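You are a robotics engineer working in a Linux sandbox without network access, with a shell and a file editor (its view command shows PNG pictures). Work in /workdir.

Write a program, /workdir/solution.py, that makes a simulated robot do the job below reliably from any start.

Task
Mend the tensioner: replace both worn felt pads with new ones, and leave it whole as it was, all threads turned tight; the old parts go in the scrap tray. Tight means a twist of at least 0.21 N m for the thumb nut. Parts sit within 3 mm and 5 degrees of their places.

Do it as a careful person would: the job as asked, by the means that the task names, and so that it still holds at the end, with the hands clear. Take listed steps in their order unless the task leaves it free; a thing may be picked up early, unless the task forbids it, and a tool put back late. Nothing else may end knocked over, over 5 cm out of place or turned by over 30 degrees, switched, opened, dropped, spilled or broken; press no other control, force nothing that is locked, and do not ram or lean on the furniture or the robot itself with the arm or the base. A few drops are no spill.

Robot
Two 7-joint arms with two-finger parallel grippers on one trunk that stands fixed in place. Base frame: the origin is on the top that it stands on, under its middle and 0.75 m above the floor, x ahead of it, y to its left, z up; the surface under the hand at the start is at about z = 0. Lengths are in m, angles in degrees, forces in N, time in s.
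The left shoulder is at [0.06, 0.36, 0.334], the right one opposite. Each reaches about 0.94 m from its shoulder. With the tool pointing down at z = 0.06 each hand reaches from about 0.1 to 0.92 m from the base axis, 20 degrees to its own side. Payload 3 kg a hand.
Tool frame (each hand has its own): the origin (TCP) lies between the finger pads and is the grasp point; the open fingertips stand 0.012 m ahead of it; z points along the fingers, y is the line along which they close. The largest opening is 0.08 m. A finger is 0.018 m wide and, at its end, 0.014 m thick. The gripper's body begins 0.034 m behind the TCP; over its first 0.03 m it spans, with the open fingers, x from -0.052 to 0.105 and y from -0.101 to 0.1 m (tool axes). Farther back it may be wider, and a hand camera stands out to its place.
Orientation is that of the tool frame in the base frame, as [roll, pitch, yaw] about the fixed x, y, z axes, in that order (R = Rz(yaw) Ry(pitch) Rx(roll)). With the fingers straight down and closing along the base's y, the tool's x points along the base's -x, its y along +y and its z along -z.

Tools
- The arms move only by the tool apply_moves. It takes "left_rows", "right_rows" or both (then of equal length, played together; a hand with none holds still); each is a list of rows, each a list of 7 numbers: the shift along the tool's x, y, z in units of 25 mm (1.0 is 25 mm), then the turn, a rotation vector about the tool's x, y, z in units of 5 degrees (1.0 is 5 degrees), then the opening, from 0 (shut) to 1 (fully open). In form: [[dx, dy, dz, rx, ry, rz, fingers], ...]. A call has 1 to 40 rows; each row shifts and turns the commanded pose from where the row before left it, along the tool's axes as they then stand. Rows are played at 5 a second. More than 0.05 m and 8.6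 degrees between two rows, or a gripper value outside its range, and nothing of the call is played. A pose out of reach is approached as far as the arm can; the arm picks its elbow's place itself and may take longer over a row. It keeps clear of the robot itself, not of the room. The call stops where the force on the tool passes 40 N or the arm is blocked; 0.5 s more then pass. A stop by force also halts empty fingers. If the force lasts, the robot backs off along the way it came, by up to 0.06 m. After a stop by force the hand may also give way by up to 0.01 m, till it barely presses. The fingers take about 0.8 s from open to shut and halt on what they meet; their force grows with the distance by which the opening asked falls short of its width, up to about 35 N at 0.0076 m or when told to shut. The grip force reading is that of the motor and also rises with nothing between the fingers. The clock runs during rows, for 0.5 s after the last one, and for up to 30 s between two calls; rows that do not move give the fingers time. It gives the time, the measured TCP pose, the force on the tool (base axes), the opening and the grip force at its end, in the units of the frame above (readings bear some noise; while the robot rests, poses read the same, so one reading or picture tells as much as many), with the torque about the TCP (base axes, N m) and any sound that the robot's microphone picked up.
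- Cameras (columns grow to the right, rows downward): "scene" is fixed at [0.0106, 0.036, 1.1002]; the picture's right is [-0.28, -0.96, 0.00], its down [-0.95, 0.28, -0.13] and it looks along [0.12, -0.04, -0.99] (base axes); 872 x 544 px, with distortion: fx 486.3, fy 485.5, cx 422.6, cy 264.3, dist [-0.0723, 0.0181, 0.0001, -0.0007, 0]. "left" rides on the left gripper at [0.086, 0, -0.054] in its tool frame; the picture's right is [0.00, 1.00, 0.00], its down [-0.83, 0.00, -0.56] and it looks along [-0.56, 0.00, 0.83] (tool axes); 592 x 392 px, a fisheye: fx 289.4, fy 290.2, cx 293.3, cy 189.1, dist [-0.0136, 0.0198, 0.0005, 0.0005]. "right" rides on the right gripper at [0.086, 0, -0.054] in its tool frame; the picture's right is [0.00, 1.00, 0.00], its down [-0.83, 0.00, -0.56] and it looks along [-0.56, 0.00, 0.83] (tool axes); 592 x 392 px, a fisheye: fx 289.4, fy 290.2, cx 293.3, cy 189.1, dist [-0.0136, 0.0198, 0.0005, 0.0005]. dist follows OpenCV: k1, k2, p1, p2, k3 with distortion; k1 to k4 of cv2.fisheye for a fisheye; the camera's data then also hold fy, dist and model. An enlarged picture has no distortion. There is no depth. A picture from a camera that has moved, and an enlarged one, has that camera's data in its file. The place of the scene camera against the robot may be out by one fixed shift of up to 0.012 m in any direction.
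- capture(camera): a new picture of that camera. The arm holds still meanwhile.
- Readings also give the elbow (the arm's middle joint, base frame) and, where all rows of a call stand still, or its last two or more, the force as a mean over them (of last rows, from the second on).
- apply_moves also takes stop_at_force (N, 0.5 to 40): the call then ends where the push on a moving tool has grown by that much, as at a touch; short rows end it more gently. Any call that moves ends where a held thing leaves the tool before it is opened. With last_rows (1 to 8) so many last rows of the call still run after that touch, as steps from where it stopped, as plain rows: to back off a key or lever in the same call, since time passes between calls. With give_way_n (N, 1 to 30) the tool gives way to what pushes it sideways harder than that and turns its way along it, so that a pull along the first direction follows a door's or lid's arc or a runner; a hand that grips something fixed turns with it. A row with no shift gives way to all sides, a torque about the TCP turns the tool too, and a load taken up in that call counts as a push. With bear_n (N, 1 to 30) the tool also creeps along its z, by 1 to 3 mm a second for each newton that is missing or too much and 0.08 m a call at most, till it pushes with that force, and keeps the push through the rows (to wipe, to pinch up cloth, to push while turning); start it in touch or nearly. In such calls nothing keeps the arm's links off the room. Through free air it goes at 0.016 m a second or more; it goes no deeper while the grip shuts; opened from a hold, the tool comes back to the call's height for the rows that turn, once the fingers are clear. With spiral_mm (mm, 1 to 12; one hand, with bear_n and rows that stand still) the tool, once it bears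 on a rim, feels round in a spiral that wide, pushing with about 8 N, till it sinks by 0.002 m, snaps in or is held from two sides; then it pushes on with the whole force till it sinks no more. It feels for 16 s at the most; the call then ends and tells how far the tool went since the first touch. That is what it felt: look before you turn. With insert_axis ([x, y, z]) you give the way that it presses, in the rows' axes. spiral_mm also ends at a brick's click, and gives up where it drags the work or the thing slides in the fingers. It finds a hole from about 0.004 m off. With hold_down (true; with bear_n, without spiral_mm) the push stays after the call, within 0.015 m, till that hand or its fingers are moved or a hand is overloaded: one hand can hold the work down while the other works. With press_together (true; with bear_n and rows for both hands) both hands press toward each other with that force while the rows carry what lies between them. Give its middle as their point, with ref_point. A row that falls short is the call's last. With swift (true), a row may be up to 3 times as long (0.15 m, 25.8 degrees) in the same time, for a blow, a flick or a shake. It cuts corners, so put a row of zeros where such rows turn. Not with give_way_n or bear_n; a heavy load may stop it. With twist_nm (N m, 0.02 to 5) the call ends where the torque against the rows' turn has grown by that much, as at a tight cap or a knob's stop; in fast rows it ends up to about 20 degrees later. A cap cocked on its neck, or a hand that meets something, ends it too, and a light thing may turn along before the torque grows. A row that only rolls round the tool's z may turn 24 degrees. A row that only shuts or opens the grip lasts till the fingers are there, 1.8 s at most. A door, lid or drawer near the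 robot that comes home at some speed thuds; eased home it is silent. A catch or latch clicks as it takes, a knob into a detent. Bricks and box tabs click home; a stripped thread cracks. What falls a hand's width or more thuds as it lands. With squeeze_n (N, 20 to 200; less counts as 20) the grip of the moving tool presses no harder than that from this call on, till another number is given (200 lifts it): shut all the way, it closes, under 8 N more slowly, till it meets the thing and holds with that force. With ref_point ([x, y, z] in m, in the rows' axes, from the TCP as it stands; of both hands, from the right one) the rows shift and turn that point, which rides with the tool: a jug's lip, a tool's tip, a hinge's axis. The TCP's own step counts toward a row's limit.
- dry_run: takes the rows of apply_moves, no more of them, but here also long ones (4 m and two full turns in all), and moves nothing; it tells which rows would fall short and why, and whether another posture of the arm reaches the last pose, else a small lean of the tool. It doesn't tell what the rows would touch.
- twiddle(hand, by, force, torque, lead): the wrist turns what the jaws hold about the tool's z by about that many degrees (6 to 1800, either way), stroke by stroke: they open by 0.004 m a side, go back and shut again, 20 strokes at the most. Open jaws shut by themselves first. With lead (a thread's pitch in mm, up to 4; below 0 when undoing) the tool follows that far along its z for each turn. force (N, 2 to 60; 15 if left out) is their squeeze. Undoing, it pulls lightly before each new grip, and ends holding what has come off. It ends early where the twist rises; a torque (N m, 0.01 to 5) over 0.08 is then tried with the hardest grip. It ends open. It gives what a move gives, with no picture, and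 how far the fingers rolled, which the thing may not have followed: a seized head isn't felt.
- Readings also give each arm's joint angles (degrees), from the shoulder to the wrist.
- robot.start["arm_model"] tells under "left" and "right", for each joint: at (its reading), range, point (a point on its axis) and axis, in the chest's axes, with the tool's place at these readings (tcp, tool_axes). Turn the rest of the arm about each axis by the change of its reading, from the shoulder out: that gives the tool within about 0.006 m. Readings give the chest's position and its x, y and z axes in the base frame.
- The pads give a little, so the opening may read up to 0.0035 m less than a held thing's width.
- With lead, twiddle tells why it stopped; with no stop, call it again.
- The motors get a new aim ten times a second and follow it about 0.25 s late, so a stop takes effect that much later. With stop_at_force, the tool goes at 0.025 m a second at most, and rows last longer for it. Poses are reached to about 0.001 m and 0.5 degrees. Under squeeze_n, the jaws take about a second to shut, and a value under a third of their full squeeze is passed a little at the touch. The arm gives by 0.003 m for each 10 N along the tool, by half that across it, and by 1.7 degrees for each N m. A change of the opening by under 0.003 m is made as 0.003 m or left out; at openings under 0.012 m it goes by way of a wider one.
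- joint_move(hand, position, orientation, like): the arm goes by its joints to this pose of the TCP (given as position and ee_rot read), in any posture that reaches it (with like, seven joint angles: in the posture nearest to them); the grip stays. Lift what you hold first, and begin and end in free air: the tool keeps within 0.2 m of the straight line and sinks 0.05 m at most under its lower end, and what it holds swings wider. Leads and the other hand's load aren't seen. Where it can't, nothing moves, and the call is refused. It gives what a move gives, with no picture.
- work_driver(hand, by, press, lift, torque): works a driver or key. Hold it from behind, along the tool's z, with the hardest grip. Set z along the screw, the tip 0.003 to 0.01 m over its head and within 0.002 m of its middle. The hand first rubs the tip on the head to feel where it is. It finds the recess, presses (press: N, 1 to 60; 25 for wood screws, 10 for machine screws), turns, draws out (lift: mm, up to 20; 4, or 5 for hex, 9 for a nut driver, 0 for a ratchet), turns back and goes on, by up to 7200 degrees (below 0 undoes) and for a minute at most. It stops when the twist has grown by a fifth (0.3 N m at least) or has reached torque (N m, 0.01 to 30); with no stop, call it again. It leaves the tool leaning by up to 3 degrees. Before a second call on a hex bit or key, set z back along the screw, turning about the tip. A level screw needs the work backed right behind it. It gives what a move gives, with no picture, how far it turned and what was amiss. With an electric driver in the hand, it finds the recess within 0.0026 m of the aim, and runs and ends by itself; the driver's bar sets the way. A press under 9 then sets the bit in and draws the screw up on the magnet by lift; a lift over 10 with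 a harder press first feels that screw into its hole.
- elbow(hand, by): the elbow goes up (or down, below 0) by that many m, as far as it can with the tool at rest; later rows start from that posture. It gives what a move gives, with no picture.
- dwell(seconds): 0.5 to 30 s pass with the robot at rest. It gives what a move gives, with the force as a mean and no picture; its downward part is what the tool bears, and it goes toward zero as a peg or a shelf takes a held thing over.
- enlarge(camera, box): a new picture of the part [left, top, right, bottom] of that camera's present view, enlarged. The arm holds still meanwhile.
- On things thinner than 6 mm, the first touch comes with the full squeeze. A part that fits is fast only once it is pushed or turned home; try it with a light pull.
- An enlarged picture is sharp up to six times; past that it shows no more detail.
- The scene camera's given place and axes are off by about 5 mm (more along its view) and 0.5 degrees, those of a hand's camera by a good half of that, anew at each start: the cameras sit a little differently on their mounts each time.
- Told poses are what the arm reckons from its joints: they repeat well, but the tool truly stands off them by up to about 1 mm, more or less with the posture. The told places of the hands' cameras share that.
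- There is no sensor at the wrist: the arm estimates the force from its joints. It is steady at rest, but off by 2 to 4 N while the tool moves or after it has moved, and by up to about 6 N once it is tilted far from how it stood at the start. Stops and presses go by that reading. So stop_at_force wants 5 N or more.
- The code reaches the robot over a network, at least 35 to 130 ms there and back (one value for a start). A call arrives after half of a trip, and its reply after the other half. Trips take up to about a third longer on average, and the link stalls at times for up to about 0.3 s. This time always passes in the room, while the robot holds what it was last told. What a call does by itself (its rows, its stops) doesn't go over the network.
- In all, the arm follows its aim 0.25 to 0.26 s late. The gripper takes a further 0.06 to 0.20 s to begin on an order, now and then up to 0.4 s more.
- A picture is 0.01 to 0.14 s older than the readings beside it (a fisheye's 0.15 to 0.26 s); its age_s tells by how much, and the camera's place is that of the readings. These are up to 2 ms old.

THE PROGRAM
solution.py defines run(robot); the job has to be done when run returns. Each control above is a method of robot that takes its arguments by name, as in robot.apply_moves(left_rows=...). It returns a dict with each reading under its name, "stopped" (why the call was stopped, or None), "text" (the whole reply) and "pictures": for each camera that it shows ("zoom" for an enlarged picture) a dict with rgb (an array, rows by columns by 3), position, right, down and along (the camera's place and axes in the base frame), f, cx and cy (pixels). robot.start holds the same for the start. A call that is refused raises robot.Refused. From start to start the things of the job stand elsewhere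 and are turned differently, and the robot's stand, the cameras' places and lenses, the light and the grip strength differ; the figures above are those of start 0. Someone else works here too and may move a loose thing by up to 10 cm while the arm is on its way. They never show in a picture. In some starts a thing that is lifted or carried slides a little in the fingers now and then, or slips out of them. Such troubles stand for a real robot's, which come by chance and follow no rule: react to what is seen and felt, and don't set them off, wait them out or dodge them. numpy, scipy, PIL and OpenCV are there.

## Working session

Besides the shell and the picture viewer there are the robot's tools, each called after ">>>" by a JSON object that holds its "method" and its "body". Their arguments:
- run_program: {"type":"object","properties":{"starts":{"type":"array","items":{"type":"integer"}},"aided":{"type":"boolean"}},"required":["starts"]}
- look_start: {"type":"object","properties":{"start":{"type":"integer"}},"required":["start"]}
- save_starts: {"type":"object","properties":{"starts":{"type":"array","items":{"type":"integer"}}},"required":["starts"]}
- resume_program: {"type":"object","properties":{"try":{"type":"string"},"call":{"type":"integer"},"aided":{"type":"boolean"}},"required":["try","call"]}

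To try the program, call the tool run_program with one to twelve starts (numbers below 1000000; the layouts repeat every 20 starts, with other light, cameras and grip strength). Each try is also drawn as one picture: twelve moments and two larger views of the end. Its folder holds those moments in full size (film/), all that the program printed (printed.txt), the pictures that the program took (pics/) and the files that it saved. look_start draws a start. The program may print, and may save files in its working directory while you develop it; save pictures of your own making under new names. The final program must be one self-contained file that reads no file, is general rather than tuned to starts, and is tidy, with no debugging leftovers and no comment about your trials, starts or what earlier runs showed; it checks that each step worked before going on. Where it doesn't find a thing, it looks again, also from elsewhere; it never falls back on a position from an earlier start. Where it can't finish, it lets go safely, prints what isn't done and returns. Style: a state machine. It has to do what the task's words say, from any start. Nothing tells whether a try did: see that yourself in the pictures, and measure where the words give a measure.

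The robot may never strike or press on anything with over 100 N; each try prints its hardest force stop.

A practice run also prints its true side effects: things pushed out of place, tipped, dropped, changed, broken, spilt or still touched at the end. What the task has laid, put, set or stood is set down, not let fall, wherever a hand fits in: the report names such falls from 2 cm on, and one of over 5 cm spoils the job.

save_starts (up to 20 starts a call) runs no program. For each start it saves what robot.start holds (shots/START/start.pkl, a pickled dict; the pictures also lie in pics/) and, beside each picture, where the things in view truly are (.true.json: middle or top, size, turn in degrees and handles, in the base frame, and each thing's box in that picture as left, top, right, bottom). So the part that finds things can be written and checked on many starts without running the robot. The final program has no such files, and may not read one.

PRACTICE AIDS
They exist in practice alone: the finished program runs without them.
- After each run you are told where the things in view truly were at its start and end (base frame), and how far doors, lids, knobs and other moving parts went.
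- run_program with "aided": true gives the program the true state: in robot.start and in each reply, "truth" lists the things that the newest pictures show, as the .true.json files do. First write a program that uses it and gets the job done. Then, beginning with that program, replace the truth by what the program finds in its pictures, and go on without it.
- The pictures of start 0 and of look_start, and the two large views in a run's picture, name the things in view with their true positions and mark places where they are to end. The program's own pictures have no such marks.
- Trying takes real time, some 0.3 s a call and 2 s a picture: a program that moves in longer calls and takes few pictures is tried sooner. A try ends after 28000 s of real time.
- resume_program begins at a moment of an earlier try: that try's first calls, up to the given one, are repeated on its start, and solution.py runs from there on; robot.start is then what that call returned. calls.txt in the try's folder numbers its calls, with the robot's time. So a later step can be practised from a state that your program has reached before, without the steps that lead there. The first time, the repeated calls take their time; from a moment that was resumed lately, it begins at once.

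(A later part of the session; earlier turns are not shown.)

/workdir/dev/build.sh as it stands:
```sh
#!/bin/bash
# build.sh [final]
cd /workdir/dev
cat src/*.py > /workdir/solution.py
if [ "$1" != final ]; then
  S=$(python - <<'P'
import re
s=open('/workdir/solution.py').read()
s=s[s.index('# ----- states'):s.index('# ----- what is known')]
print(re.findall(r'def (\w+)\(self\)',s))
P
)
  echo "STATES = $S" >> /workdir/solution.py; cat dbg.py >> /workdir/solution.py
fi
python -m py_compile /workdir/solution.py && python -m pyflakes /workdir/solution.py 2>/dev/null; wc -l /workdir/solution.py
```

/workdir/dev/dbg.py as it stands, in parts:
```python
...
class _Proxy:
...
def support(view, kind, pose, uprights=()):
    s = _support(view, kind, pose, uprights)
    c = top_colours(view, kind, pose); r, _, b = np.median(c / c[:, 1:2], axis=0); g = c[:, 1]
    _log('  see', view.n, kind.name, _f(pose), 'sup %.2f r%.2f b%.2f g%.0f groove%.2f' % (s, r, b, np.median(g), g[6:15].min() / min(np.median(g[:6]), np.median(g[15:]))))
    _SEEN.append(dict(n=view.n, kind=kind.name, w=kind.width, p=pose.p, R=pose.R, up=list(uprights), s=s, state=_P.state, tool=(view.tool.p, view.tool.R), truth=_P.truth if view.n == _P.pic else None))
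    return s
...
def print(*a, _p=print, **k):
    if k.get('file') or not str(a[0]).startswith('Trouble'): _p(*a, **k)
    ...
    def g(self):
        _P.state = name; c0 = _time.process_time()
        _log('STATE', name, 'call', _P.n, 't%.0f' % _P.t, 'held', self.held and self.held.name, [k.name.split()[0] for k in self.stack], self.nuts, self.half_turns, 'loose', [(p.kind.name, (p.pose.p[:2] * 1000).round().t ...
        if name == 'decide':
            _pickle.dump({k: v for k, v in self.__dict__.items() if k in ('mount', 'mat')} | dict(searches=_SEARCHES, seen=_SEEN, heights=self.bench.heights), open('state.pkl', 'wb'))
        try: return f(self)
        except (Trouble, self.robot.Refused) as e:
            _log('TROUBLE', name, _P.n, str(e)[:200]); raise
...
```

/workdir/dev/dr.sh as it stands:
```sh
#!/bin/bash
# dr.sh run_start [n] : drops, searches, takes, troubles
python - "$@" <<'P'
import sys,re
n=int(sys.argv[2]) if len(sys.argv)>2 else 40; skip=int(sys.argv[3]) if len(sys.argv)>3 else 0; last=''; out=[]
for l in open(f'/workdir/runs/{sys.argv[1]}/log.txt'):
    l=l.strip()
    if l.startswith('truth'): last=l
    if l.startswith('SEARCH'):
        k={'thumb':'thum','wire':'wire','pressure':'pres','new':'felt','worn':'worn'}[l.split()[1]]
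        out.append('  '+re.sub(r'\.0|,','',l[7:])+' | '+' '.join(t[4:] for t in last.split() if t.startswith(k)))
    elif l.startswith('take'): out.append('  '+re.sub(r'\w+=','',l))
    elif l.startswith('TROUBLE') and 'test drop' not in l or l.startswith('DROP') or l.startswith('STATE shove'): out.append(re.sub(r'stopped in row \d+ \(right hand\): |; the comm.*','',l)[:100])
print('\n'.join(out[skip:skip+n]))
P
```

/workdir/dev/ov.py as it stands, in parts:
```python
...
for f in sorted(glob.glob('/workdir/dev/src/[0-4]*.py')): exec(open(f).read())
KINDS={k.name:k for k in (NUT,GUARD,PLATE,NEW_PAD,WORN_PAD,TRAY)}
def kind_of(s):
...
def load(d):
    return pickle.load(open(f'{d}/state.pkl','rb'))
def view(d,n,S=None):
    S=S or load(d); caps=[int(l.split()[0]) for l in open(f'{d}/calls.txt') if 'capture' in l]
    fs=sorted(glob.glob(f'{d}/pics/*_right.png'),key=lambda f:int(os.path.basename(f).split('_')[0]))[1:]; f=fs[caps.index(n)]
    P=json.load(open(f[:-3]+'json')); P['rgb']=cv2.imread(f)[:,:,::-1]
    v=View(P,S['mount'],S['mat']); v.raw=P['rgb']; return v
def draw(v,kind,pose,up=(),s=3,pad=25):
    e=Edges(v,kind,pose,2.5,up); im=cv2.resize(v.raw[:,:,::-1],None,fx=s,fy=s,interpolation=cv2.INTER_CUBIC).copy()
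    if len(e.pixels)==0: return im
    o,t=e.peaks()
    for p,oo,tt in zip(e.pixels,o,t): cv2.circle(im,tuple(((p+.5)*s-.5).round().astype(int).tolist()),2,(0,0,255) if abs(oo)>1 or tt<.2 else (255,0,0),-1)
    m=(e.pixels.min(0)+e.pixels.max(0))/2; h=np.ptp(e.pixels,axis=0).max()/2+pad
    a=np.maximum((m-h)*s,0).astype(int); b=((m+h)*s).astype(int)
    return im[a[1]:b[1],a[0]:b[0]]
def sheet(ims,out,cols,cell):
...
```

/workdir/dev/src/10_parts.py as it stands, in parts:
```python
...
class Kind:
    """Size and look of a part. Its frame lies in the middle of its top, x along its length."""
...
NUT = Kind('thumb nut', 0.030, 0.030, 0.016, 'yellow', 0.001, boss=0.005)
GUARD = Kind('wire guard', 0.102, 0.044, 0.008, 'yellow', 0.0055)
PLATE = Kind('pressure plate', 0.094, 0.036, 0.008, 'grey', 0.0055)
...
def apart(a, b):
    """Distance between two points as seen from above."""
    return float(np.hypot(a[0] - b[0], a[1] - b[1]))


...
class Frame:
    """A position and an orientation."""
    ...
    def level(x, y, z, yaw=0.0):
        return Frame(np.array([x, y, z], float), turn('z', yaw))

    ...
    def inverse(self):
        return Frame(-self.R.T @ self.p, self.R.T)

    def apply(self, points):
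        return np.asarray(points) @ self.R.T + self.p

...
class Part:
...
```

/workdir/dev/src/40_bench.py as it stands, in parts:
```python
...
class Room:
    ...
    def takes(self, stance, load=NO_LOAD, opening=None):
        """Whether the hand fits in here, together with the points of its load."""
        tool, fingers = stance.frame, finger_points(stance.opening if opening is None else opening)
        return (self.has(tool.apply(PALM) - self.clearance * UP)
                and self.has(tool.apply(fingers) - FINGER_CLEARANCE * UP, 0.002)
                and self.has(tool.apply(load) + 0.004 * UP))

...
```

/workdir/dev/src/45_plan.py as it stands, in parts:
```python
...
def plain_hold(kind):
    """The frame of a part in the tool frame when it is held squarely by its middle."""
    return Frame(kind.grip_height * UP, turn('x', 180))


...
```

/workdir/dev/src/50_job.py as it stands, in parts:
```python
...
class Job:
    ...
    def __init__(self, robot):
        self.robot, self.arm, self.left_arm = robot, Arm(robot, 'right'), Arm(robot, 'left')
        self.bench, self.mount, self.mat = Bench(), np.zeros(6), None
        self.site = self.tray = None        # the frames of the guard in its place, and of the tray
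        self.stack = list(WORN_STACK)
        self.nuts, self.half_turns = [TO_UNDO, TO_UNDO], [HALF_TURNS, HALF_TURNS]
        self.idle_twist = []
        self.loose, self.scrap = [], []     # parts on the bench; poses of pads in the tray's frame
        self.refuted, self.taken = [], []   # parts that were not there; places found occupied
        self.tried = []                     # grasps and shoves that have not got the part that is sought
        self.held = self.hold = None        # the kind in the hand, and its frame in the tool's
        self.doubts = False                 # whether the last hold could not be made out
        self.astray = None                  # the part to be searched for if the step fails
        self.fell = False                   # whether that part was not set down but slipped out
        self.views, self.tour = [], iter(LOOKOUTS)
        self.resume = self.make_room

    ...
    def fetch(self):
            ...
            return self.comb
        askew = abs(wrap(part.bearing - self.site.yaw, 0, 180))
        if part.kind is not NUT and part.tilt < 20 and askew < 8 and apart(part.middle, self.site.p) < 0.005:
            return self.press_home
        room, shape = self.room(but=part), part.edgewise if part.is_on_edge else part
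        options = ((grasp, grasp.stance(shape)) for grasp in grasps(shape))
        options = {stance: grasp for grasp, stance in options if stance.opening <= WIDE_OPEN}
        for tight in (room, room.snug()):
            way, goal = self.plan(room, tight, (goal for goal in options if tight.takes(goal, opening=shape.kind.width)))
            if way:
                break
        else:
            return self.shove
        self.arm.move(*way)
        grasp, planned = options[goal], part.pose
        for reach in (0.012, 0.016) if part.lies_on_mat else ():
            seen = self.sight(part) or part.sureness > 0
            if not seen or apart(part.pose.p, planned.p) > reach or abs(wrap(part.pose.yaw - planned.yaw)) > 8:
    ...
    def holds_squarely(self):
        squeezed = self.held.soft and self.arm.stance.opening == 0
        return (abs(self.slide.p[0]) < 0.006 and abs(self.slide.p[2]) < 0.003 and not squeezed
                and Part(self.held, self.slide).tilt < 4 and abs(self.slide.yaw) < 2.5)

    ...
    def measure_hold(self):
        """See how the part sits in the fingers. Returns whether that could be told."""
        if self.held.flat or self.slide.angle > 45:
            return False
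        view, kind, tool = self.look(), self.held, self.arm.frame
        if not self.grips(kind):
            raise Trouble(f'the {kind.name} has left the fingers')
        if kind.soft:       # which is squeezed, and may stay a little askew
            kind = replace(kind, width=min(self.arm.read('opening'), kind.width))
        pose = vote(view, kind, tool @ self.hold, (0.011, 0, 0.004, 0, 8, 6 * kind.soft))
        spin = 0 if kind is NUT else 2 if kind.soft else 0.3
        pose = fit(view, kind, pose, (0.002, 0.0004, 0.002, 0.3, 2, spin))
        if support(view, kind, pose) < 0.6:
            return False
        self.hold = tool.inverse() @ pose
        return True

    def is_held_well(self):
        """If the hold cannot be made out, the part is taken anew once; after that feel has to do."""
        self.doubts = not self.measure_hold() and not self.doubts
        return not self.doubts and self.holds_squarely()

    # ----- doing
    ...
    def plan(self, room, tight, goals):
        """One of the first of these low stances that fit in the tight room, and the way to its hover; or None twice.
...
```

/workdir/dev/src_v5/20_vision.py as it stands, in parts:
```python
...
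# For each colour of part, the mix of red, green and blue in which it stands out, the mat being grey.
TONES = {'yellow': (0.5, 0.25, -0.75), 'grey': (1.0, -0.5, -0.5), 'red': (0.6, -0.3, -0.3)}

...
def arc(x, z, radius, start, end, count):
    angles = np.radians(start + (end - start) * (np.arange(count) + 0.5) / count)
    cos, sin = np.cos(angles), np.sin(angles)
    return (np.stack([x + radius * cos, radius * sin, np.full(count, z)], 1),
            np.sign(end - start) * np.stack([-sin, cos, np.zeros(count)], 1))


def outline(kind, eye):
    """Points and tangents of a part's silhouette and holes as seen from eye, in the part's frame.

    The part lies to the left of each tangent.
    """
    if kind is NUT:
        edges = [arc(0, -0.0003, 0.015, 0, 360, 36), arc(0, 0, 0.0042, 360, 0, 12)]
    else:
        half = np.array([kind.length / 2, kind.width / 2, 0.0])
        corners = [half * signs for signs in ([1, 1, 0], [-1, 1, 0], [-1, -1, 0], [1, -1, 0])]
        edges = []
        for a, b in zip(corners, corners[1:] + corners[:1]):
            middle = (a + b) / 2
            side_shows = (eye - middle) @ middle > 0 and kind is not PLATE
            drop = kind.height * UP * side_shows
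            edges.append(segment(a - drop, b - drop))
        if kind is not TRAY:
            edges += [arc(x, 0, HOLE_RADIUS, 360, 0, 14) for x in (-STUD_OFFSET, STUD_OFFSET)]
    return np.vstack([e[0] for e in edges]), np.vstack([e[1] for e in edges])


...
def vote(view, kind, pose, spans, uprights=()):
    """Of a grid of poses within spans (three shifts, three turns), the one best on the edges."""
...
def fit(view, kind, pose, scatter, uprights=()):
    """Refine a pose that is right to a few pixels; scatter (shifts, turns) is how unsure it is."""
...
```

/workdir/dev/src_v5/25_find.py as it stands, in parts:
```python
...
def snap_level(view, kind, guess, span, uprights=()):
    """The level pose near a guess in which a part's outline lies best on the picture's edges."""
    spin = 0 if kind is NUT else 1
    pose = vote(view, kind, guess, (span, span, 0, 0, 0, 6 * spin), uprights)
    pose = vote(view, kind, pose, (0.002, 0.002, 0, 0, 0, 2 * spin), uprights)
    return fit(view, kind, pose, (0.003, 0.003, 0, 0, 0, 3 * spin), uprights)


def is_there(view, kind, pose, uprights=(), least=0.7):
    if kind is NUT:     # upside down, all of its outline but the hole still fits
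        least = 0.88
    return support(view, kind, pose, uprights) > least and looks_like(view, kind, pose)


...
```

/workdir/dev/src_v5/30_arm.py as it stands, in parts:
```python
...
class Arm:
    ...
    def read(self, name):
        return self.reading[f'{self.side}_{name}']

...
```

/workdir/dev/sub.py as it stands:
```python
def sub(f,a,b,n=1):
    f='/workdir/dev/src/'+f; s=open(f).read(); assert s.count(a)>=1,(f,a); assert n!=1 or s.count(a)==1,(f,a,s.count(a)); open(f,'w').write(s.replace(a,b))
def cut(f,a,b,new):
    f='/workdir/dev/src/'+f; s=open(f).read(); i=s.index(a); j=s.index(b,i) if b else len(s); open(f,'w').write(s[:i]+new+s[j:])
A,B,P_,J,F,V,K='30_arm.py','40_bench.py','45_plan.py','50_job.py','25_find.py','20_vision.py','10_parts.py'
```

View /tmp/a.png

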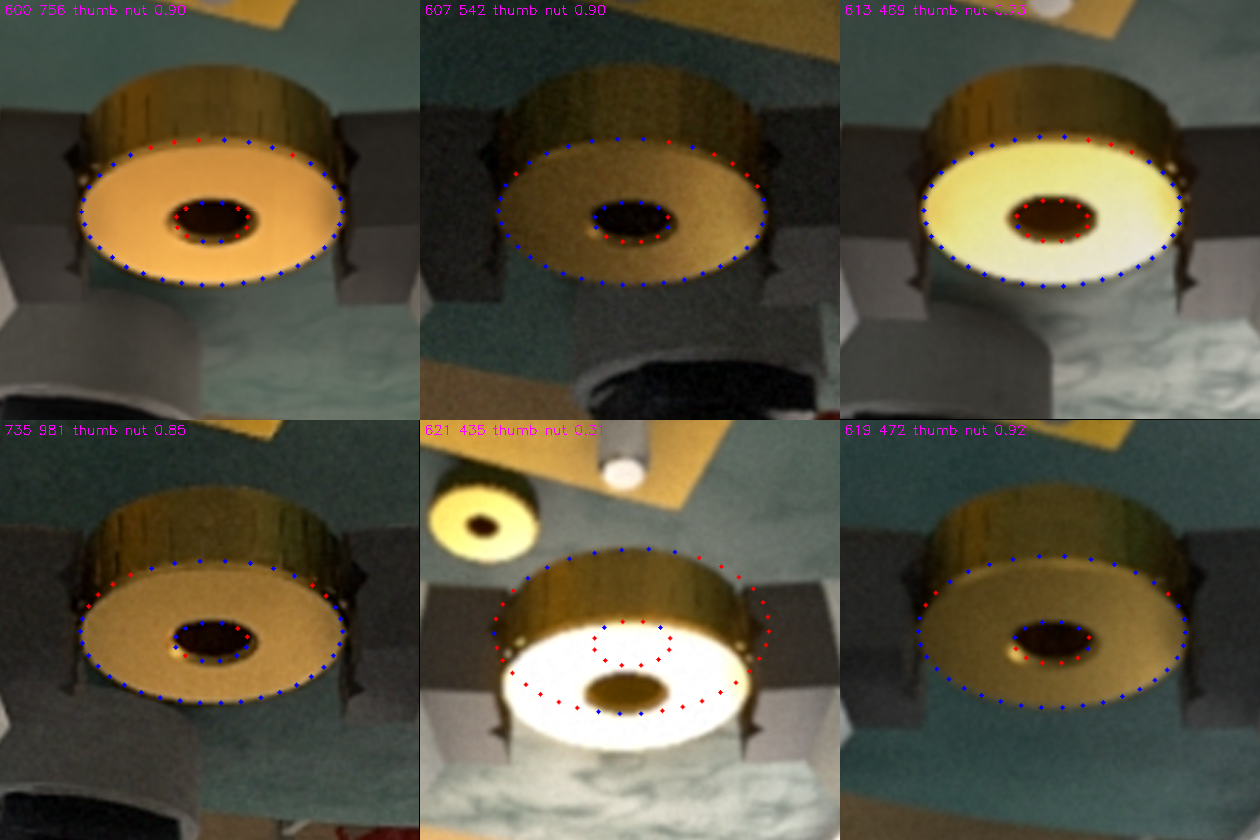

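```bash
cd /workdir/dev; cat > t_nh2.py <<'E'
exec(open('/workdir/dev/ov.py').read().split("if __name__")[0])
data=[]
for d in sorted(glob.glob('/workdir/runs/0[45][0-9]_start*')):
    if int(d.split('/')[-1][:3])<44 or not os.path.exists(d+'/state.pkl'): continue
    S=load(d); k=0
    for s in S['seen']:
        if s['kind']!='thumb nut' or s['state']!='start_nut' or not s['truth']: continue
        k+=1
        if k>3: break
        tool=Frame(*s['tool'])
        t=min((t for t in s['truth'] if t['name']=='thumb nut'),key=lambda t:np.linalg.norm(np.array(t['centre'])-s['p']))
        tp=(plain_hold(NUT).inverse()@tool.inverse()).apply(np.array(t['centre']))+[0,0,.008]
        data.append((d[-12:],s['n'],view(d,s['n'],S),tool,tp,t.get('tilt',0)))
_o=outline
for R,z,h in ((.015,-.0003,.0042),(.0145,0,.0048),(.0143,0,.005),(.0145,0,.005),(.0145,-.0002,.0046),(.0147,0,.0048)):
    def outline(kind,eye):
        edges=[arc(0,z,R,0,360,36),arc(0,0,h,360,0,12)]
        return np.vstack([e[0] for e in edges]), np.vstack([e[1] for e in edges])
    E=[]
    for name,n,v,tool,tp,tt in data:
        pose=vote(v,NUT,tool@plain_hold(NUT),(0.011,0,0.004,0,8,0))
        pose=fit(v,NUT,pose,(0.002,0.0004,0.002,0.3,2,0)); s=support(v,NUT,pose)
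        m=plain_hold(NUT).inverse()@(tool.inverse()@pose)
        E.append([*((m.p-tp)*1000),Part(NUT,m).tilt,s,*(tp*1000)])
    E=np.array(E); g=E[:,4]>=.6
    print(R,z,h,'n',g.sum(),len(g),'mean',E[g].mean(0).round(2)[:5],'sd',E[g].std(0).round(2)[:5],'max',np.abs(E[g]).max(0).round(1)[:4])
print('true',E[:,5:].mean(0).round(2),E[:,5:].std(0).round(2),np.abs(E[:,5:]).max(0).round(2))
E
time python t_nh2.py
```

```text
0.015 -0.0003 0.0042 n 95 98 mean [-2.76  0.09 -1.32  1.93  0.85] sd [1.15 0.51 0.82 0.97 0.06] max [4.9 1.3 3.2 4.8]
0.0145 0 0.0048 n 95 98 mean [0.06 0.09 0.28 1.61 0.89] sd [1.13 0.52 0.84 0.97 0.07] max [5.7 1.3 3.6 4.9]
0.0143 0 0.005 n 95 98 mean [1.26 0.1  1.03 1.64 0.87] sd [1.09 0.51 0.81 1.03 0.07] max [6.1 1.3 4.3 4.9]
0.0145 0 0.005 n 95 98 mean [0.11 0.1  0.31 1.57 0.87] sd [1.26 0.52 0.88 1.01 0.08] max [5.7 1.3 3.6 4.9]
0.0145 -0.0002 0.0046 n 95 98 mean [0.14 0.08 0.47 1.81 0.92] sd [1.1  0.51 0.8  0.95 0.06] max [5.  1.2 3.3 5. ]
0.0147 0 0.0048 n 95 98 mean [-1.07  0.09 -0.44  1.6   0.89] sd [1.19 0.52 0.86 0.97 0.07] max [4.6 1.3 2.9 4.9]
true [-0.51  0.01 -0.3 ] [0.72 0.41 0.64] [2.63 1.06 2.5 ]
real	0m5.483s
user	0m8.560s
sys	0m0.296s
```

```bash
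cd /workdir/dev; cat src/25_find.py | sed -n 1,144p; cat > t_nh3.py <<'E'
exec(open('/workdir/dev/ov.py').read().split("if __name__")[0])
data=[];mat=[]
for d in sorted(glob.glob('/workdir/runs/0[45][0-9]_start*')):
    if int(d.split('/')[-1][:3])<44 or not os.path.exists(d+'/state.pkl'): continue
    S=load(d); k=0;j=0
    for s in S['seen']:
        if s['kind']!='thumb nut' or not s['truth']: continue
        ts=[t for t in s['truth'] if t['name']=='thumb nut']
        if not ts: continue
        t=min(ts,key=lambda t:np.linalg.norm(np.array(t['centre'])-s['p']))
        tool=Frame(*s['tool'])
        if s['state']=='start_nut' and k<3:
            k+=1
            tp=(plain_hold(NUT).inverse()@tool.inverse()).apply(np.array(t['centre']))+[0,0,.008]
            data.append((d[-12:],s['n'],view(d,s['n'],S),tool,tp,t.get('tilt',0)))
        elif abs(s['p'][2]-.016)<.002 and s['s']>.4 and j<6 and apart(t['centre'],s['p'])<.004 and t.get('tilt',0)<2:
            j+=1; mat.append((view(d,s['n'],S),Frame(s['p'],s['R']),np.array(t['centre'])))
for R,z,h in ((.015,-.0003,.0042),(.0145,0,.0048),(.0145,-.0001,.0046)):
    def outline(kind,eye):
        edges=[arc(0,z,R,0,360,36),arc(0,0,h,360,0,12)]
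        return np.vstack([e[0] for e in edges]), np.vstack([e[1] for e in edges])
    E=[]
    for v,p,t in mat:
        q=snap_level(v,NUT,Frame.level(*(p.p+[.003,-.002,0])),.012); E.append([*((q.p-t)[:2]*1000),support(v,NUT,q),is_there(v,NUT,q)])
    E=np.array(E); print('MAT',R,len(E),E.mean(0).round(2),E.std(0).round(2),np.percentile(E[:,2],[0,2,10]).round(2))
    for pr in (.0004,.0007,.001):
      E=[]
      for name,n,v,tool,tp,tt in data:
        pose=vote(v,NUT,tool@plain_hold(NUT),(0.011,0,0.004,0,8,0))
        pose=fit(v,NUT,pose,(0.002,0.0004,0.002,0.3,2,0)); s=support(v,NUT,pose)
        near=fit(v,NUT,tool@plain_hold(NUT),(pr,0.0004,pr,0.3,1,0)); sn=support(v,NUT,near)
        u=sn>s-.1
        if u: pose,s=near,sn
        m=plain_hold(NUT).inverse()@(tool.inverse()@pose)
        E.append([*((m.p-tp)*1000),Part(NUT,m).tilt,s,u])
      E=np.array(E); g=E[:,4]>=.6
      print(pr,'n',g.sum(),len(g),'mean',E[g].mean(0).round(2),'sd',E[g].std(0).round(2)[:5],'max',np.abs(E[g]).max(0).round(1)[:4])
E
time python t_nh3.py
```

```text
def ground_grid(z, cell):
    """The points of a level grid over the bench, x along the first axis."""
    xs, ys = np.arange(BENCH[0], BENCH[1], cell), np.arange(BENCH[2], BENCH[3], cell)
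    return lattice(xs, ys, [z]).reshape(len(xs), len(ys), 3)


def plan_pixels(view, grid):
    """The pixels of a grid's points, and which of them the picture shows well."""
    pixels, ray = view.project(grid), view.camera.p - grid
    return pixels, view.shows(pixels) & (ray[..., 2] > 0.3 * np.linalg.norm(ray, axis=-1))


def tints(colours):
    """Red and blue, each over green."""
    return (colours[..., 0] + 4) / (colours[..., 1] + 4), (colours[..., 2] + 4) / (colours[..., 1] + 4)


def plan_view(view, grid):
    """The picture laid onto a grid: its tints, and where it tells them."""
    pixels, told = plan_pixels(view, grid)
    return *tints(view.colours(pixels)), told


def has_colour(colour, red, blue):
    if colour == 'yellow':
        return (red > 1.12) & (blue < 0.68)
    if colour == 'red':
        return (red > 2.1) & (blue > 0.72)
    if colour == 'grey':
        return (red > 1.2) & (red < 2.1) & (blue > 0.72) & (blue < 1.2)
    return (np.abs(np.log(red)) < 0.16) & (np.abs(np.log(blue)) < 0.11)


def mat_colour(view):
    """The commonest tint of the bench in front of the robot."""
    grid = ground_grid(0.0, 0.005)
    red, blue, told = plan_view(view, grid)
    told &= (np.abs(grid[..., 0] - 0.25) < 0.17) & (np.abs(grid[..., 1]) < 0.3)
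    return np.array([np.median(red[told]), 1.0, np.median(blue[told])])


def bare_mat(view):
    """The pixels that show the mat; small patches of its colour are something else."""
    alike = cv2.erode(np.uint8(has_colour('mat', *tints(view.rgb))), np.ones((3, 3)))
    _, labels, sizes, _ = cv2.connectedComponentsWithStats(alike, connectivity=4)
    return cv2.dilate(np.uint8((labels > 0) & (sizes[labels, cv2.CC_STAT_AREA] > 6000)), np.ones((3, 3)))


def stencil(kind, yaw, cell):
    """A filter that answers 1 to a patch of this part's shape with nothing like it round it."""
    half = int((np.hypot(kind.length, kind.width) / 2 + 0.014) / cell)
    x, y = np.meshgrid(*[np.arange(-half, half + 1) * cell] * 2, indexing='ij')
    cos, sin, _ = direction(yaw)
    if kind is NUT:
        outside = np.hypot(x, y) - kind.width / 2
    else:
        along, across = np.abs(x * cos + y * sin), np.abs(y * cos - x * sin)
        outside = np.maximum(along - kind.length / 2, across - kind.width / 2)
    inner, ring = outside < 0, (outside > 0.005) & (outside < 0.012)
    return (inner / inner.sum() - ring / ring.sum()).astype(np.float32)


def patches(view, kind, top):
    """Rough poses of the patches in a picture that have a part's colour and size, best first."""
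    cell = 0.004 if kind is TRAY else 0.002
    grid = ground_grid(top - kind.height / 3, cell)
    red, blue, told = plan_view(view, grid)
    alike = (has_colour(kind.colour, red, blue) & told).astype(np.float32)
    best, best_yaw = np.zeros(alike.shape, np.float32), np.zeros(alike.shape, np.float32)
    for yaw in [-90] if kind is NUT else np.arange(-180, 0, 7.5):
        answer = cv2.filter2D(alike, -1, stencil(kind, yaw, cell), borderType=cv2.BORDER_CONSTANT)
        best_yaw[answer > best] = yaw
        best = np.maximum(best, answer)
    found = []
    while len(found) < 8 and best.max() > 0.45:
        at = np.unravel_index(best.argmax(), best.shape)
        found.append(Frame.level(*grid[at][:2], top, float(best_yaw[at])))
        local = np.abs(found[-1].inverse().apply(grid))
        best[(local[..., 0] < 0.85 * kind.length) & (local[..., 1] < 0.85 * kind.width)] = 0
    return found


def top_colours(view, kind, pose):
    """The colours along a part's top, between its holes."""
    points = lattice(np.linspace(-0.22, 0.22, 21) * kind.length, np.linspace(-0.3, 0.3, 7) * kind.width, [0])
    return np.median(view.colours(view.project(pose.apply(points))).reshape(21, 7, 3), axis=1) + 4


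def is_grooved(colours):
    """Whether the dark groove that the wire has worn runs across the middle."""
    green = colours[:, 1]
    return green[6:15].min() < 0.8 * min(np.median(green[:6]), np.median(green[15:]))


def looks_like(view, kind, pose):
    colours = top_colours(view, kind, pose)
    red, _, blue = np.median(colours / colours[:, 1:2], axis=0)
    if kind.colour == 'grey' and is_grooved(colours) != kind.grooved:
        return False
    return bool(has_colour(kind.colour, red, blue))


def snap_level(view, kind, guess, span, uprights=()):
    """The level pose near a guess in which a part's outline lies best on the picture's edges."""
    spin = 0 if kind is NUT else 1
    pose = vote(view, kind, guess, (span, span, 0, 0, 0, 6 * spin), uprights)
    pose = vote(view, kind, pose, (0.002, 0.002, 0, 0, 0, 2 * spin), uprights)
    return fit(view, kind, pose, (0.003, 0.003, 0, 0, 0, 3 * spin), uprights)


def is_there(view, kind, pose, uprights=(), least=0.7):
    if kind is NUT:     # upside down, all of its outline but the hole still fits
        least = 0.88
    return support(view, kind, pose, uprights) > least and looks_like(view, kind, pose)


def find_guard(view):
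    """The pose of the guard on its studs, or None if the picture shows nothing like it."""
    guesses = patches(view, GUARD, GUARD_TOP)
    poses = [snap_level(view, GUARD, guess, 0.012, studs_with_nuts(guess)) for guess in guesses]
    return max((pose for pose in poses if is_there(view, GUARD, pose, studs_with_nuts(pose), 0.55)),
               key=lambda pose: support(view, GUARD, pose, studs_with_nuts(pose)), default=None)


def find_tray(view, last):
    """The pose of the tray, which may be where it was last seen and may be partly hidden; or None."""
    guesses = [guess @ Frame.level(0, 0, 0, yaw) for guess in patches(view, TRAY, TRAY.height)[:2] for yaw in (0, 90)]
    poses = [snap_level(view, TRAY, guess, 0.012) for guess in guesses + [last] if guess]
    pose = max(poses, key=lambda pose: support(view, TRAY, pose), default=None)
    return pose.facing(last.yaw if last else -90) if pose and support(view, TRAY, pose) > 0.5 else None


def studs(site):
    return [site.apply([x, 0, 0]) for x in (STUD_OFFSET, -STUD_OFFSET)]


def bare_studs(site):
    return [(x, y, 0.0058, STUD_TOP) for x, y, _ in studs(site)]


def studs_with_nuts(site):
    return [(x, y, 0.0165, NUT_TOP) for x, y, _ in studs(site)]


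MAT 0.015 307 [-0.09 -0.15  0.99  1.  ] [0.66 0.63 0.02 0.  ] [0.9  0.94 0.97]
0.0004 n 95 98 mean [-1.8   0.01 -0.74  1.45  0.83  0.4 ] sd [1.76 0.51 1.17 1.16 0.06] max [4.9 1.3 3.2 4.8]
0.0007 n 95 98 mean [-1.84  0.01 -0.74  1.41  0.83  0.41] sd [1.73 0.49 1.19 1.17 0.06] max [4.9 1.3 3.2 4.8]
0.001 n 95 98 mean [-1.63  0.01 -0.6   1.32  0.83  0.51] sd [1.72 0.49 1.23 1.14 0.07] max [4.7 1.1 3.2 4.8]
MAT 0.0145 307 [-0.29 -0.42  0.53  0.01] [1.01 0.87 0.08 0.08] [0.42 0.44 0.46]
0.0004 n 95 98 mean [0.23 0.11 0.4  1.19 0.89 0.73] sd [0.99 0.52 0.69 1.1  0.07] max [5.7 1.3 3.4 4.9]
0.0007 n 95 98 mean [0.31 0.11 0.47 1.11 0.88 0.75] sd [0.92 0.53 0.66 1.08 0.07] max [5.7 1.3 3.4 4.9]
0.001 n 95 98 mean [0.32 0.11 0.48 1.08 0.88 0.75] sd [0.9  0.53 0.67 1.08 0.07] max [5.7 1.3 3.4 4.9]
MAT 0.0145 307 [-0.28 -0.41  0.56  0.02] [0.96 0.82 0.09 0.15] [0.42 0.46 0.48]
0.0004 n 95 98 mean [0.27 0.09 0.46 1.33 0.91 0.68] sd [0.98 0.51 0.66 1.02 0.06] max [5.7 1.2 3.5 4.9]
0.0007 n 95 98 mean [0.38 0.09 0.56 1.21 0.9  0.74] sd [0.89 0.52 0.64 1.01 0.06] max [5.7 1.2 3.5 4.9]
0.001 n 95 98 mean [0.44 0.09 0.6  1.19 0.9  0.74] sd [0.87 0.52 0.65 1.04 0.06] max [5.7 1.2 3.5 4.9]
real	0m21.600s
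user	0m26.616s
sys	0m1.636s
```

```bash
cd /workdir/dev; python - <<'E'
src=open('t_nh3.py').read().split("for R,z,h in")[0]
exec(src)
def outline(kind,eye):
    edges=[arc(0,-.0003,.0145,0,360,36),arc(0,0,.0047,360,0,12)]
    return np.vstack([e[0] for e in edges]), np.vstack([e[1] for e in edges])
ims=[];A=[]
for name,n,v,tool,tp,tt in data:
    pose=vote(v,NUT,tool@plain_hold(NUT),(0.011,0,0.004,0,8,0))
    pose=fit(v,NUT,pose,(0.002,0.0004,0.002,0.3,2,0)); s=support(v,NUT,pose)
    near=vote(v,NUT,tool@plain_hold(NUT),(0.002,0.0007,0.001,0,0,0))
    near=fit(v,NUT,near,(.0007,0.0004,.0007,0.3,1,0)); sn=support(v,NUT,near)
    m=plain_hold(NUT).inverse()@(tool.inverse()@pose); mn=plain_hold(NUT).inverse()@(tool.inverse()@near)
    A.append([*((mn.p-tp)*1000),Part(NUT,mn).tilt,sn])
    if np.abs(m.p-tp).max()>.0025 or sn<.7 or np.abs(mn.p-tp).max()>.0025:
        print(name,n,((m.p-tp)*1000).round(1),'%.1f s%.2f'%(Part(NUT,m).tilt,s),'near',((mn.p-tp)*1000).round(1),'%.1f s%.2f'%(Part(NUT,mn).tilt,sn),'true',(tp*1000).round(1),tt)
        ims.append((draw(v,NUT,near),name))
A=np.array(A); g=A[:,4]>.7; print(g.sum(),A[g].mean(0).round(2),A[g].std(0).round(2),np.abs(A[g]).max(0).round(1))
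sheet(ims[:12],'/tmp/a.png',4,300)
E
```

```text
044_start609 316 [4.6 0.  3.8] 0.1 s0.67 near [0.7 0.7 1.6] 1.0 s0.79 true [ 0.4  0.2 -0.6] 0
045_start619 444 [ 0.2 -1.2 -0.9] 3.0 s0.85 near [ 2.6 -1.3  0.6] 1.0 s0.77 true [-2.6  1.  -1.2] 0
046_start621 435 [ 4.5  0.3 -4.5] 7.4 s0.46 near [ 0.8 -0.1 -0.4] 0.2 s0.29 true [-0.1  0.   0.5] 0
046_start621 462 [ 5.9  0.5 -3. ] 6.2 s0.48 near [2.  1.2 0.3] 0.3 s0.37 true [-0.2 -0.2 -0.1] 1
046_start621 545 [ 6.9  0.2 -2.7] 5.9 s0.52 near [2.6 0.7 0.7] 0.1 s0.31 true [-0.9  0.2 -0.4] 0
047_start711 785 [5.  0.4 3.4] 0.3 s0.71 near [1.5 1.  1.3] 0.4 s0.73 true [-0.9 -0.2 -0.4] 0
047_start711 869 [5.8 0.  3.8] 0.5 s0.64 near [1.  0.9 0.8] 0.7 s0.80 true [-0.8  0.2  0.3] 0
048_start705 985 [ 2.2 -0.   1.5] 3.2 s0.83 near [2.5 0.5 0.7] 0.2 s0.46 true [-0.5 -0.1  0. ] 0
049_start728 1312 [1.  1.1 1.2] 3.2 s0.79 near [ 0.   1.2 -0. ] 0.3 s0.50 true [-0.5 -0.7  0.1] 0
049_start728 1366 [-2.   0.2 -0.3] 5.0 s0.78 near [-0.8  0.4 -0.4] 0.0 s0.54 true [-0.7  0.   0.1] 1
92 [0.64 0.09 0.94 0.73 0.89] [0.67 0.56 0.49 0.26 0.07] [2.6 1.3 1.8 1.2 1. ]
```

```bash
cd /workdir/dev; python - <<'E'
exec(open('/workdir/dev/ov.py').read().split("if __name__")[0])
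R={}
for d in sorted(glob.glob('/workdir/runs/0[45][0-9]_start*')):
    if int(d.split('/')[-1][:3])<44 or not os.path.exists(d+'/state.pkl'): continue
    S=load(d)
    for s in S['seen']:
        if s['kind']=='thumb nut' or s['state']!='fit_part' or not s['truth'] or s['p'][2]<.09: continue
        K=KINDS[s['kind']]
        ts=[t for t in s['truth'] if t['name'].startswith(s['kind'][:5]) or (K.soft and 'pad' in t['name'])]
        if not ts: continue
        t=min(ts,key=lambda t:np.linalg.norm(np.array(t['centre'])-s['p']))
        tool=Frame(*s['tool']); m=plain_hold(K).inverse()@(tool.inverse()@Frame(s['p'],s['R']))
        tp=(plain_hold(K).inverse()@tool.inverse()).apply(np.array(t['centre']))+[0,0,K.height/2]
        R.setdefault(s['kind'],[]).append([*((m.p-tp)*1000),Part(K,m).tilt,s['s'],*(tp*1000)])
for k,E in R.items():
    E=np.array(E); g=E[:,4]>=.6
    print(k,g.sum(),len(g),'mean',E[g].mean(0).round(2),'sd',E[g].std(0).round(2),'max',np.abs(E[g]).max(0).round(1))
E
```

```text
new pad 107 113 mean [ 0.2   0.04  0.45  0.33  0.9   0.08 -0.02 -0.13] sd [0.85 0.51 0.72 0.5  0.07 1.43 0.39 0.71] max [ 4.4  1.5  3.5  2.6  1.  11.7  1.   4.3]
pressure plate 53 53 mean [ 0.41  0.09  0.29  0.46  0.95 -0.29 -0.02 -0.44] sd [0.57 0.53 0.4  0.17 0.03 0.64 0.39 1.28] max [1.6 1.4 1.  0.8 1.  1.7 1.  5.5]
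wire guard 48 48 mean [-0.04  0.02  0.06  0.27  1.   -0.12  0.02 -0.24] sd [0.57 0.56 0.38 0.17 0.   0.79 0.39 1.13] max [1.3 1.4 1.3 0.8 1.  2.4 0.9 4.8]
```

```bash
cd /workdir/dev; python - <<'E'
src=open('t_nh3.py').read().split("for R,z,h in")[0]
exec(src)
def outline(kind,eye):
    edges=[arc(0,0,.0146,0,360,36),arc(0,0,.0047,360,0,12)]
    return np.vstack([e[0] for e in edges]), np.vstack([e[1] for e in edges])
for tone in ((.5,.25,-.75),(.55,.3,-.6),(.6,.3,-.45),(.6,.3,-.3)):
  TONES['yellow']=tone
  A=[];B=[]
  for name,n,v,tool,tp,tt in data:
    pose=vote(v,NUT,tool@plain_hold(NUT),(0.011,0,0.004,0,8,0))
    pose=fit(v,NUT,pose,(0.002,0.0004,0.002,0.3,2,0)); s=support(v,NUT,pose)
    near=vote(v,NUT,tool@plain_hold(NUT),(0.002,0.0007,0.001,0,0,0))
    near=fit(v,NUT,near,(.0007,0.0004,.0007,0.3,1,0)); sn=support(v,NUT,near)
    m=plain_hold(NUT).inverse()@(tool.inverse()@pose); mn=plain_hold(NUT).inverse()@(tool.inverse()@near)
    A.append([*((mn.p-tp)*1000),Part(NUT,mn).tilt,sn]); B.append([*((m.p-tp)*1000),Part(NUT,m).tilt,s])
  for X,t in ((A,.7),(B,.6)):
    X=np.array(X); g=X[:,4]>t; print(tone,g.sum(),X[g].mean(0).round(2),X[g].std(0).round(2),np.abs(X[g]).max(0).round(1))
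E
```

```text
(0.5, 0.25, -0.75) 91 [0.27 0.1  0.49 0.48 0.87] [0.72 0.54 0.54 0.23 0.07] [2.3 1.4 1.8 1.2 1. ]
(0.5, 0.25, -0.75) 95 [-0.45  0.09 -0.06  1.63  0.9 ] [1.23 0.51 0.87 0.98 0.07] [4.9 1.3 3.2 4.8 1. ]
(0.55, 0.3, -0.6) 95 [0.19 0.1  0.43 0.42 0.91] [0.75 0.56 0.48 0.2  0.07] [2.6 1.4 1.5 1.  1. ]
(0.55, 0.3, -0.6) 98 [-0.48  0.1  -0.06  1.43  0.93] [1.03 0.52 0.76 1.14 0.07] [5.5 1.3 3.4 7.9 1. ]
(0.6, 0.3, -0.45) 98 [0.17 0.12 0.43 0.38 0.92] [0.74 0.56 0.48 0.19 0.07] [2.3 1.4 1.3 1.  1. ]
(0.6, 0.3, -0.45) 98 [-0.5   0.11 -0.06  1.28  0.95] [0.96 0.52 0.75 0.9  0.05] [4.5 1.3 2.9 3.6 1. ]
(0.6, 0.3, -0.3) 98 [0.16 0.12 0.43 0.35 0.93] [0.73 0.56 0.48 0.19 0.08] [2.2 1.4 1.4 1.  1. ]
(0.6, 0.3, -0.3) 98 [-0.54  0.11 -0.07  1.2   0.95] [0.85 0.53 0.7  0.92 0.05] [4.4 1.3 2.7 3.7 1. ]
```

```bash
cd /workdir/dev/src; cp -r ../src ../src_v6; python - <<'E'
exec(open('../sub.py').read())
sub(K,"GUARD = Kind(","NUT_FACE = replace(NUT, colour='brass')     # the flat of its top, which alone stands out when seen close by\nGUARD = Kind(")
sub(V,"TONES = {'yellow': (0.5, 0.25, -0.75), 'grey'","TONES = {'yellow': (0.5, 0.25, -0.75), 'brass': (0.6, 0.3, -0.35), 'grey'")
sub(V,"""arc(0, 0, 0.0042, 360, 0, 12)]
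""","""arc(0, 0, 0.0042, 360, 0, 12)]
    elif kind is NUT_FACE:
        edges = [arc(0, 0, 0.0146, 0, 360, 36), arc(0, 0, 0.0047, 360, 0, 12)]
""")
sub(J,"""        pose = vote(view, kind, tool @ self.hold, (0.011, 0, 0.004, 0, 8, 6 * kind.soft))
        spin = 0 if kind is NUT else 2 if kind.soft else 0.3
""","""        if kind is NUT:     # whose distance is hard to tell, so the hold that fits is kept
            kind = NUT_FACE
            pose = vote(view, kind, tool @ self.hold, (0.002, 0.0007, 0.001, 0, 0, 0))
            if support(view, kind, fit(view, kind, pose, (0.0007, 0.0004, 0.0007, 0.3, 1, 0))) > 0.7:
                return True
        pose = vote(view, kind, tool @ self.hold, (0.011, 0, 0.004, 0, 8, 6 * kind.soft))
        spin = 0 if kind is NUT_FACE else 2 if kind.soft else 0.3
""")
sub(J,'''        """If the hold cannot be made out, the part is taken anew once; after that feel has to do."""
        self.doubts = not self.measure_hold() and not self.doubts
        return not self.doubts and self.holds_squarely()
''','''        """Whether the hold is seen to be square. Once the part has been taken anew twice, feel has to do."""
        doubted = self.doubts < 2 and not (self.measure_hold() and self.holds_squarely())
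        self.doubts = self.doubts + 1 if doubted else 0
        return not doubted
''')
sub(J,"self.doubts = False                 # whether the last hold could not be made out","self.doubts = 0                     # how many holds in a row were not seen to be square")
E
cd ..; sed -i "s/KINDS={k.name:k for k in (NUT,/KINDS={k.name:k for k in (NUT,/" ov.py; ./build.sh; awk 'length>120{print FILENAME": "FNR}' src/*.py; cat src/30_arm.py
```

```text
2152 /workdir/solution.py
src/50_job.py: 196
# ---------------------------------------------------------------------------------------------
# Moving
# ---------------------------------------------------------------------------------------------

SHOULDER = np.array([0.06, -0.36, 0.334])
WRIST_OFFSET = 0.088    # from the tool's axis to the end of the forearm
WIDE_OPEN = 0.08
FINGERTIP = 0.012       # ahead of the TCP


class Trouble(Exception):
    """A step did not go as it should."""


@dataclass(frozen=True, eq=False)
class Stance:
    """How the hand stands: pointing down with the tool's x along heading, leant by pitch and roll.

    The heading is not wrapped, so that it also tells how far the wrist is wound.
    """
    p: np.ndarray
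    heading: float
    pitch: float = 0.0
    roll: float = 0.0
    opening: float = WIDE_OPEN

    @staticmethod
    def of(frame, opening, near):
        roll, pitch, yaw = Rotation.from_matrix(frame.R).as_euler('xyz', degrees=True)
        return Stance(frame.p, wrap(yaw, near), -pitch, wrap(roll - 180), opening)

    @property
    def angles(self):
        return np.array([self.heading, self.pitch, self.roll])

    @property
    def frame(self):
        return Frame(self.p, turn('xyz', [180 + self.roll, -self.pitch, self.heading]))

    @property
    def wrist(self):
        return self.frame.apply([0, 0, -0.207])

    def at_height(self, z):
        return replace(self, p=np.array([self.p[0], self.p[1], z]))

    def shifted(self, shift):
        return replace(self, p=self.p + shift)

    def raised(self, rise):
        return self.shifted(rise * UP)

    def is_among(self, others):
        return any(apart(self.p, other.p) < 0.05 and np.abs(self.angles - other.angles).sum() < 5 for other in others)

    def toward(self, goal, share):
        angles = self.angles + share * (goal.angles - self.angles)
        return Stance(self.p + share * (goal.p - self.p), *angles, goal.opening)


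def steps(start, path, shift, swing):
    """The stances on the way from start through those of a path, no farther apart than given."""
    for goal in path:
        count = max(np.linalg.norm(goal.p - start.p) / shift, np.abs(goal.angles - start.angles).sum() / swing)
        count = max(1, int(np.ceil(count - 1e-6)))
        yield from (start.toward(goal, (k + 1) / count) for k in range(count))
        start = goal


def natural_heading(point):
    """The middle of the wrist's range for work at a point."""
    return np.degrees(np.arctan2(point[1] - SHOULDER[1], point[0] - SHOULDER[0])) - 135


def may_reach(stance, winding=140):
    """A quick test that keeps the wrist off the wall and the elbow from folding up, where the arm would jam."""
    wrist = stance.wrist
    wound = stance.heading - natural_heading(wrist)
    if wrist[2] < 0.17 and wound > 55:      # a low wrist does not clear the bench when it points outward
        return False
    x, y, z = (wrist - SHOULDER) @ stance.frame.R
    span = np.hypot(np.hypot(x, y) - WRIST_OFFSET, z)
    return max(stance.p[0], wrist[0]) < BENCH[1] - 0.14 and 0.215 < span < 0.725 and abs(wound) < winding


class Arm:
    """One arm. It keeps track of the commanded stance, from which all rows count."""

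    def __init__(self, robot, side):
        self.robot, self.side, self.reading = robot, side, robot.start
        self.stance = Stance.of(self.frame, self.read('opening'), -180)
        self.balks = []     # stances that it did not get to

    def read(self, name):
        return self.reading[f'{self.side}_{name}']

    @property
    def frame(self):
        return Frame(np.array(self.read('position')), turn('xyz', self.read('ee_rot')))

    @property
    def height(self):
        return self.read('position')[2]

    def rows(self, stances):
        rows = []
        for before, after in zip([self.stance, *stances], stances):
            change = before.frame.inverse() @ after.frame
            spin = Rotation.from_matrix(change.R).as_rotvec(degrees=True)
            rows.append(np.round([*change.p / 0.025, *spin / 5, min(1.0, after.opening / WIDE_OPEN)], 6).tolist())
        return {f'{self.side}_rows': rows}

    def hitch(self, path):
        """What would keep the arm from going through the stances of a path, or None."""
        rows = self.rows(list(steps(self.stance, path, 0.08, 30))[:40])
        return self.robot.dry_run(**rows).get(f'{self.side} hand would fall short')

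    def play(self, path, shift=0.04, swing=8.0, **options):
        """Go through the stances of a path. Returns why the arm stopped early, or None.

        It goes on a few times after falling short, or after a slip that leaves the part in the fingers.
        """
        ahead, retries = list(steps(self.stance, path, shift, swing)), 3
        while ahead:
            stances, ahead, opening = ahead[:40], ahead[40:], self.read('opening')
            self.reading = self.robot.apply_moves(**self.rows(stances), **options)
            stop = self.reading['stopped']
            misses = [stance.frame.inverse() @ self.frame for stance in stances]
            pressed = 'bear_n' in options
            if not (stop or pressed) and np.linalg.norm(misses[-1].p) < 0.008 and misses[-1].angle < 4:
                self.stance = stances[-1]
                continue
            row = int(np.argmin([np.linalg.norm(miss.p) + miss.angle / 300 for miss in misses]))
            self.stance = Stance.of(self.frame, stances[row].opening, stances[row].heading)
            still_holds = self.read('finger_force') > 2 and abs(self.read('opening') - opening) < 0.002
            if pressed or not retries or stop and not ('left the tool' in stop and still_holds):
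                return stop if stop or pressed else 'the arm fell short'
            ahead, retries = list(steps(self.stance, stances[row:] + ahead, shift, swing)), retries - 1
        return None

    def move(self, *path, **options):
        if stop := self.play(path, **options):
            self.fail(stop, path[-1])

    def fail(self, stop, goal):
        if 'left the tool' not in stop:
            self.balks.append(goal)
        raise Trouble(stop)

    def ease(self):
        """While the arm is jammed against itself so that it cannot rise, level the hand, unwind it and reach out."""
        for attempt in range(18):
            here, natural = self.stance, natural_heading(self.stance.p)
            if self.hitch([here.raised(0.03)]) is None:
                break
            option = (replace(here, pitch=0.6 * here.pitch, roll=0.6 * here.roll),
                      replace(here, heading=here.heading + np.clip(natural - here.heading, -15, 15)),
                      here.shifted(0.01 * direction(natural + 135)))[attempt % 3]
            if self.hitch([option]) is None:
                self.play([option], stop_at_force=10)

    def settle(self, goal):
        """Go to a stance and take out what the reading shows it to be off."""
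        self.move(goal)
        for _ in range(4):
            error = goal.frame.inverse() @ self.frame
            if np.linalg.norm(error.p) < 0.0009 and error.angle < 0.8:
                break
            self.stance = goal.toward(Stance.of(self.frame, goal.opening, goal.heading), 0.65)
            self.move(goal)

    def feel(self, z, force=6.0, shift=0.003, slack=0.006):
        """Go straight up or down to a height. Returns False if the tool met something first.

        The force reading jumps now and then, so a touch more than slack short of that height
        counts only if it comes again.
        """
        start, touched = self.stance, np.inf
        while stop := self.play([start.at_height(z)], shift, stop_at_force=force):
            if 'the force on the tool' not in stop:
                self.fail(stop, start.at_height(z))
            self.stance = start.at_height(self.height)
            if abs(self.height - z) < slack or abs(self.height - touched) < 0.002:
                return False
            touched = self.height
        return True

    def feel_round(self, force, radius_mm):
        """Press down and circle until what the hand holds sinks."""
        self.play([self.stance] * 3, bear_n=force, spiral_mm=radius_mm)

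    def fingers(self, opening):
        self.play([replace(self.stance, opening=opening)])

    def rest(self):
        self.play([self.stance])
```

```bash
cd /workdir/dev/src; python - <<'E'
exec(open('../sub.py').read())
sub(J,"""            way, goal = self.plan(room, tight, (goal for goal in options if tight.takes(goal, opening=shape.kind.width)))
""","""            goals = (goal for goal in options if tight.takes(goal, opening=shape.kind.width))
            way, goal = self.plan(room, tight, goals)
""")
E
cd ..; ./build.sh; cat dq.sh jg.sh juggle.py
```

```text
2153 /workdir/solution.py
#!/bin/bash
# dq.sh run_start [n] [skip] : like dr.sh but compact, repeats merged
/workdir/dev/dr.sh $1 9999 | grep -v "take .* tilt 0 Grasp(0.0\|take .* tilt 0 Grasp(0, 0, 0, 0" | sed -E 's/\[([0-9]+) [0-9 ]*\] sure/#\1/; s/ held None.*//; s/STATE //; s/TROUBLE /T /; s/ \| .*\[28[6-8],[-0-9]*,(33|43|52|60)\][^ ]*$//' | awk '{k=$0; gsub(/[0-9]+/,"",k); if (k==p) n++; else {if (n) print "   x" n+1; n=0; print}; p=k} END {if (n) print "   x" n+1}' | cut -c1-120 | tail -n +$((${3:-0}+1)) | head -${2:-30}
#!/bin/bash
# jg.sh "{'thumb nut':6}" seed stop
/workdir/dev/build.sh; echo "DROPS, SEED, STOP = $1, ${2:-0}, ${3:-True}" >> /workdir/solution.py; cat /workdir/dev/juggle.py >> /workdir/solution.py

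# test mode: drop parts on purpose near the tensioner and let the program recover them
PATIENCE, MOST_STEPS = (10, 80) if STOP else (20, 200)
_decide = Job.decide
_DROPS = dict(DROPS)
def decide(self):
    if not hasattr(self, 'rng'): self.rng = np.random.default_rng(int(abs(self.robot.start['right_position'][0]) * 1e4) + SEED)
    todo = [k for k in (NUT, GUARD, PLATE, WORN_PAD, NEW_PAD) if _DROPS.get(k.name)]
    if self.held in todo and self.holds_squarely() and not getattr(self, 'falling', False):
        _DROPS[self.held.name] -= 1; kind = self.held
        far = self.rng.uniform(0.004, 0.062); side = self.rng.choice([-1, 1]) * 0.032 * (kind is NUT) + self.rng.normal(0, 0.008)
        if self.rng.random() < 0.5: far, side = -self.rng.uniform(0.01, 0.09), self.rng.uniform(-0.09, 0.09)
        p = self.site.at_height(TRAVEL).p + [-far, side, 0]
        self.rise(); self.go(Stance(p, -90 + self.rng.normal(0, 8), opening=self.arm.stance.opening))
        _log('DROP', kind.name, _P.n, 'far %.0f side %.0f' % (far * 1000, side * 1000)); self.falling = True
        op = self.arm.stance.opening; self.arm.fingers(kind.width + 0.02); self.arm.fingers(op)
        raise Trouble('test drop')
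    if self.held is None and self.astray is None and all(p.lies_on_mat for p in self.loose):
        self.falling = False
        if not todo and STOP: return None
        for part in self.loose:
            if part.kind in todo and part.kind is not NEW_PAD or part.kind is NEW_PAD and todo == [NEW_PAD]:
                self.force_kind = part.kind; return self.fetch
    self.force_kind = None
    return _decide(self)
decide.__name__ = 'decide'
Job.decide = decide
_wanted = Job.wanted.fget
Job.wanted = property(lambda self: getattr(self, 'force_kind', None) or _wanted(self))
```

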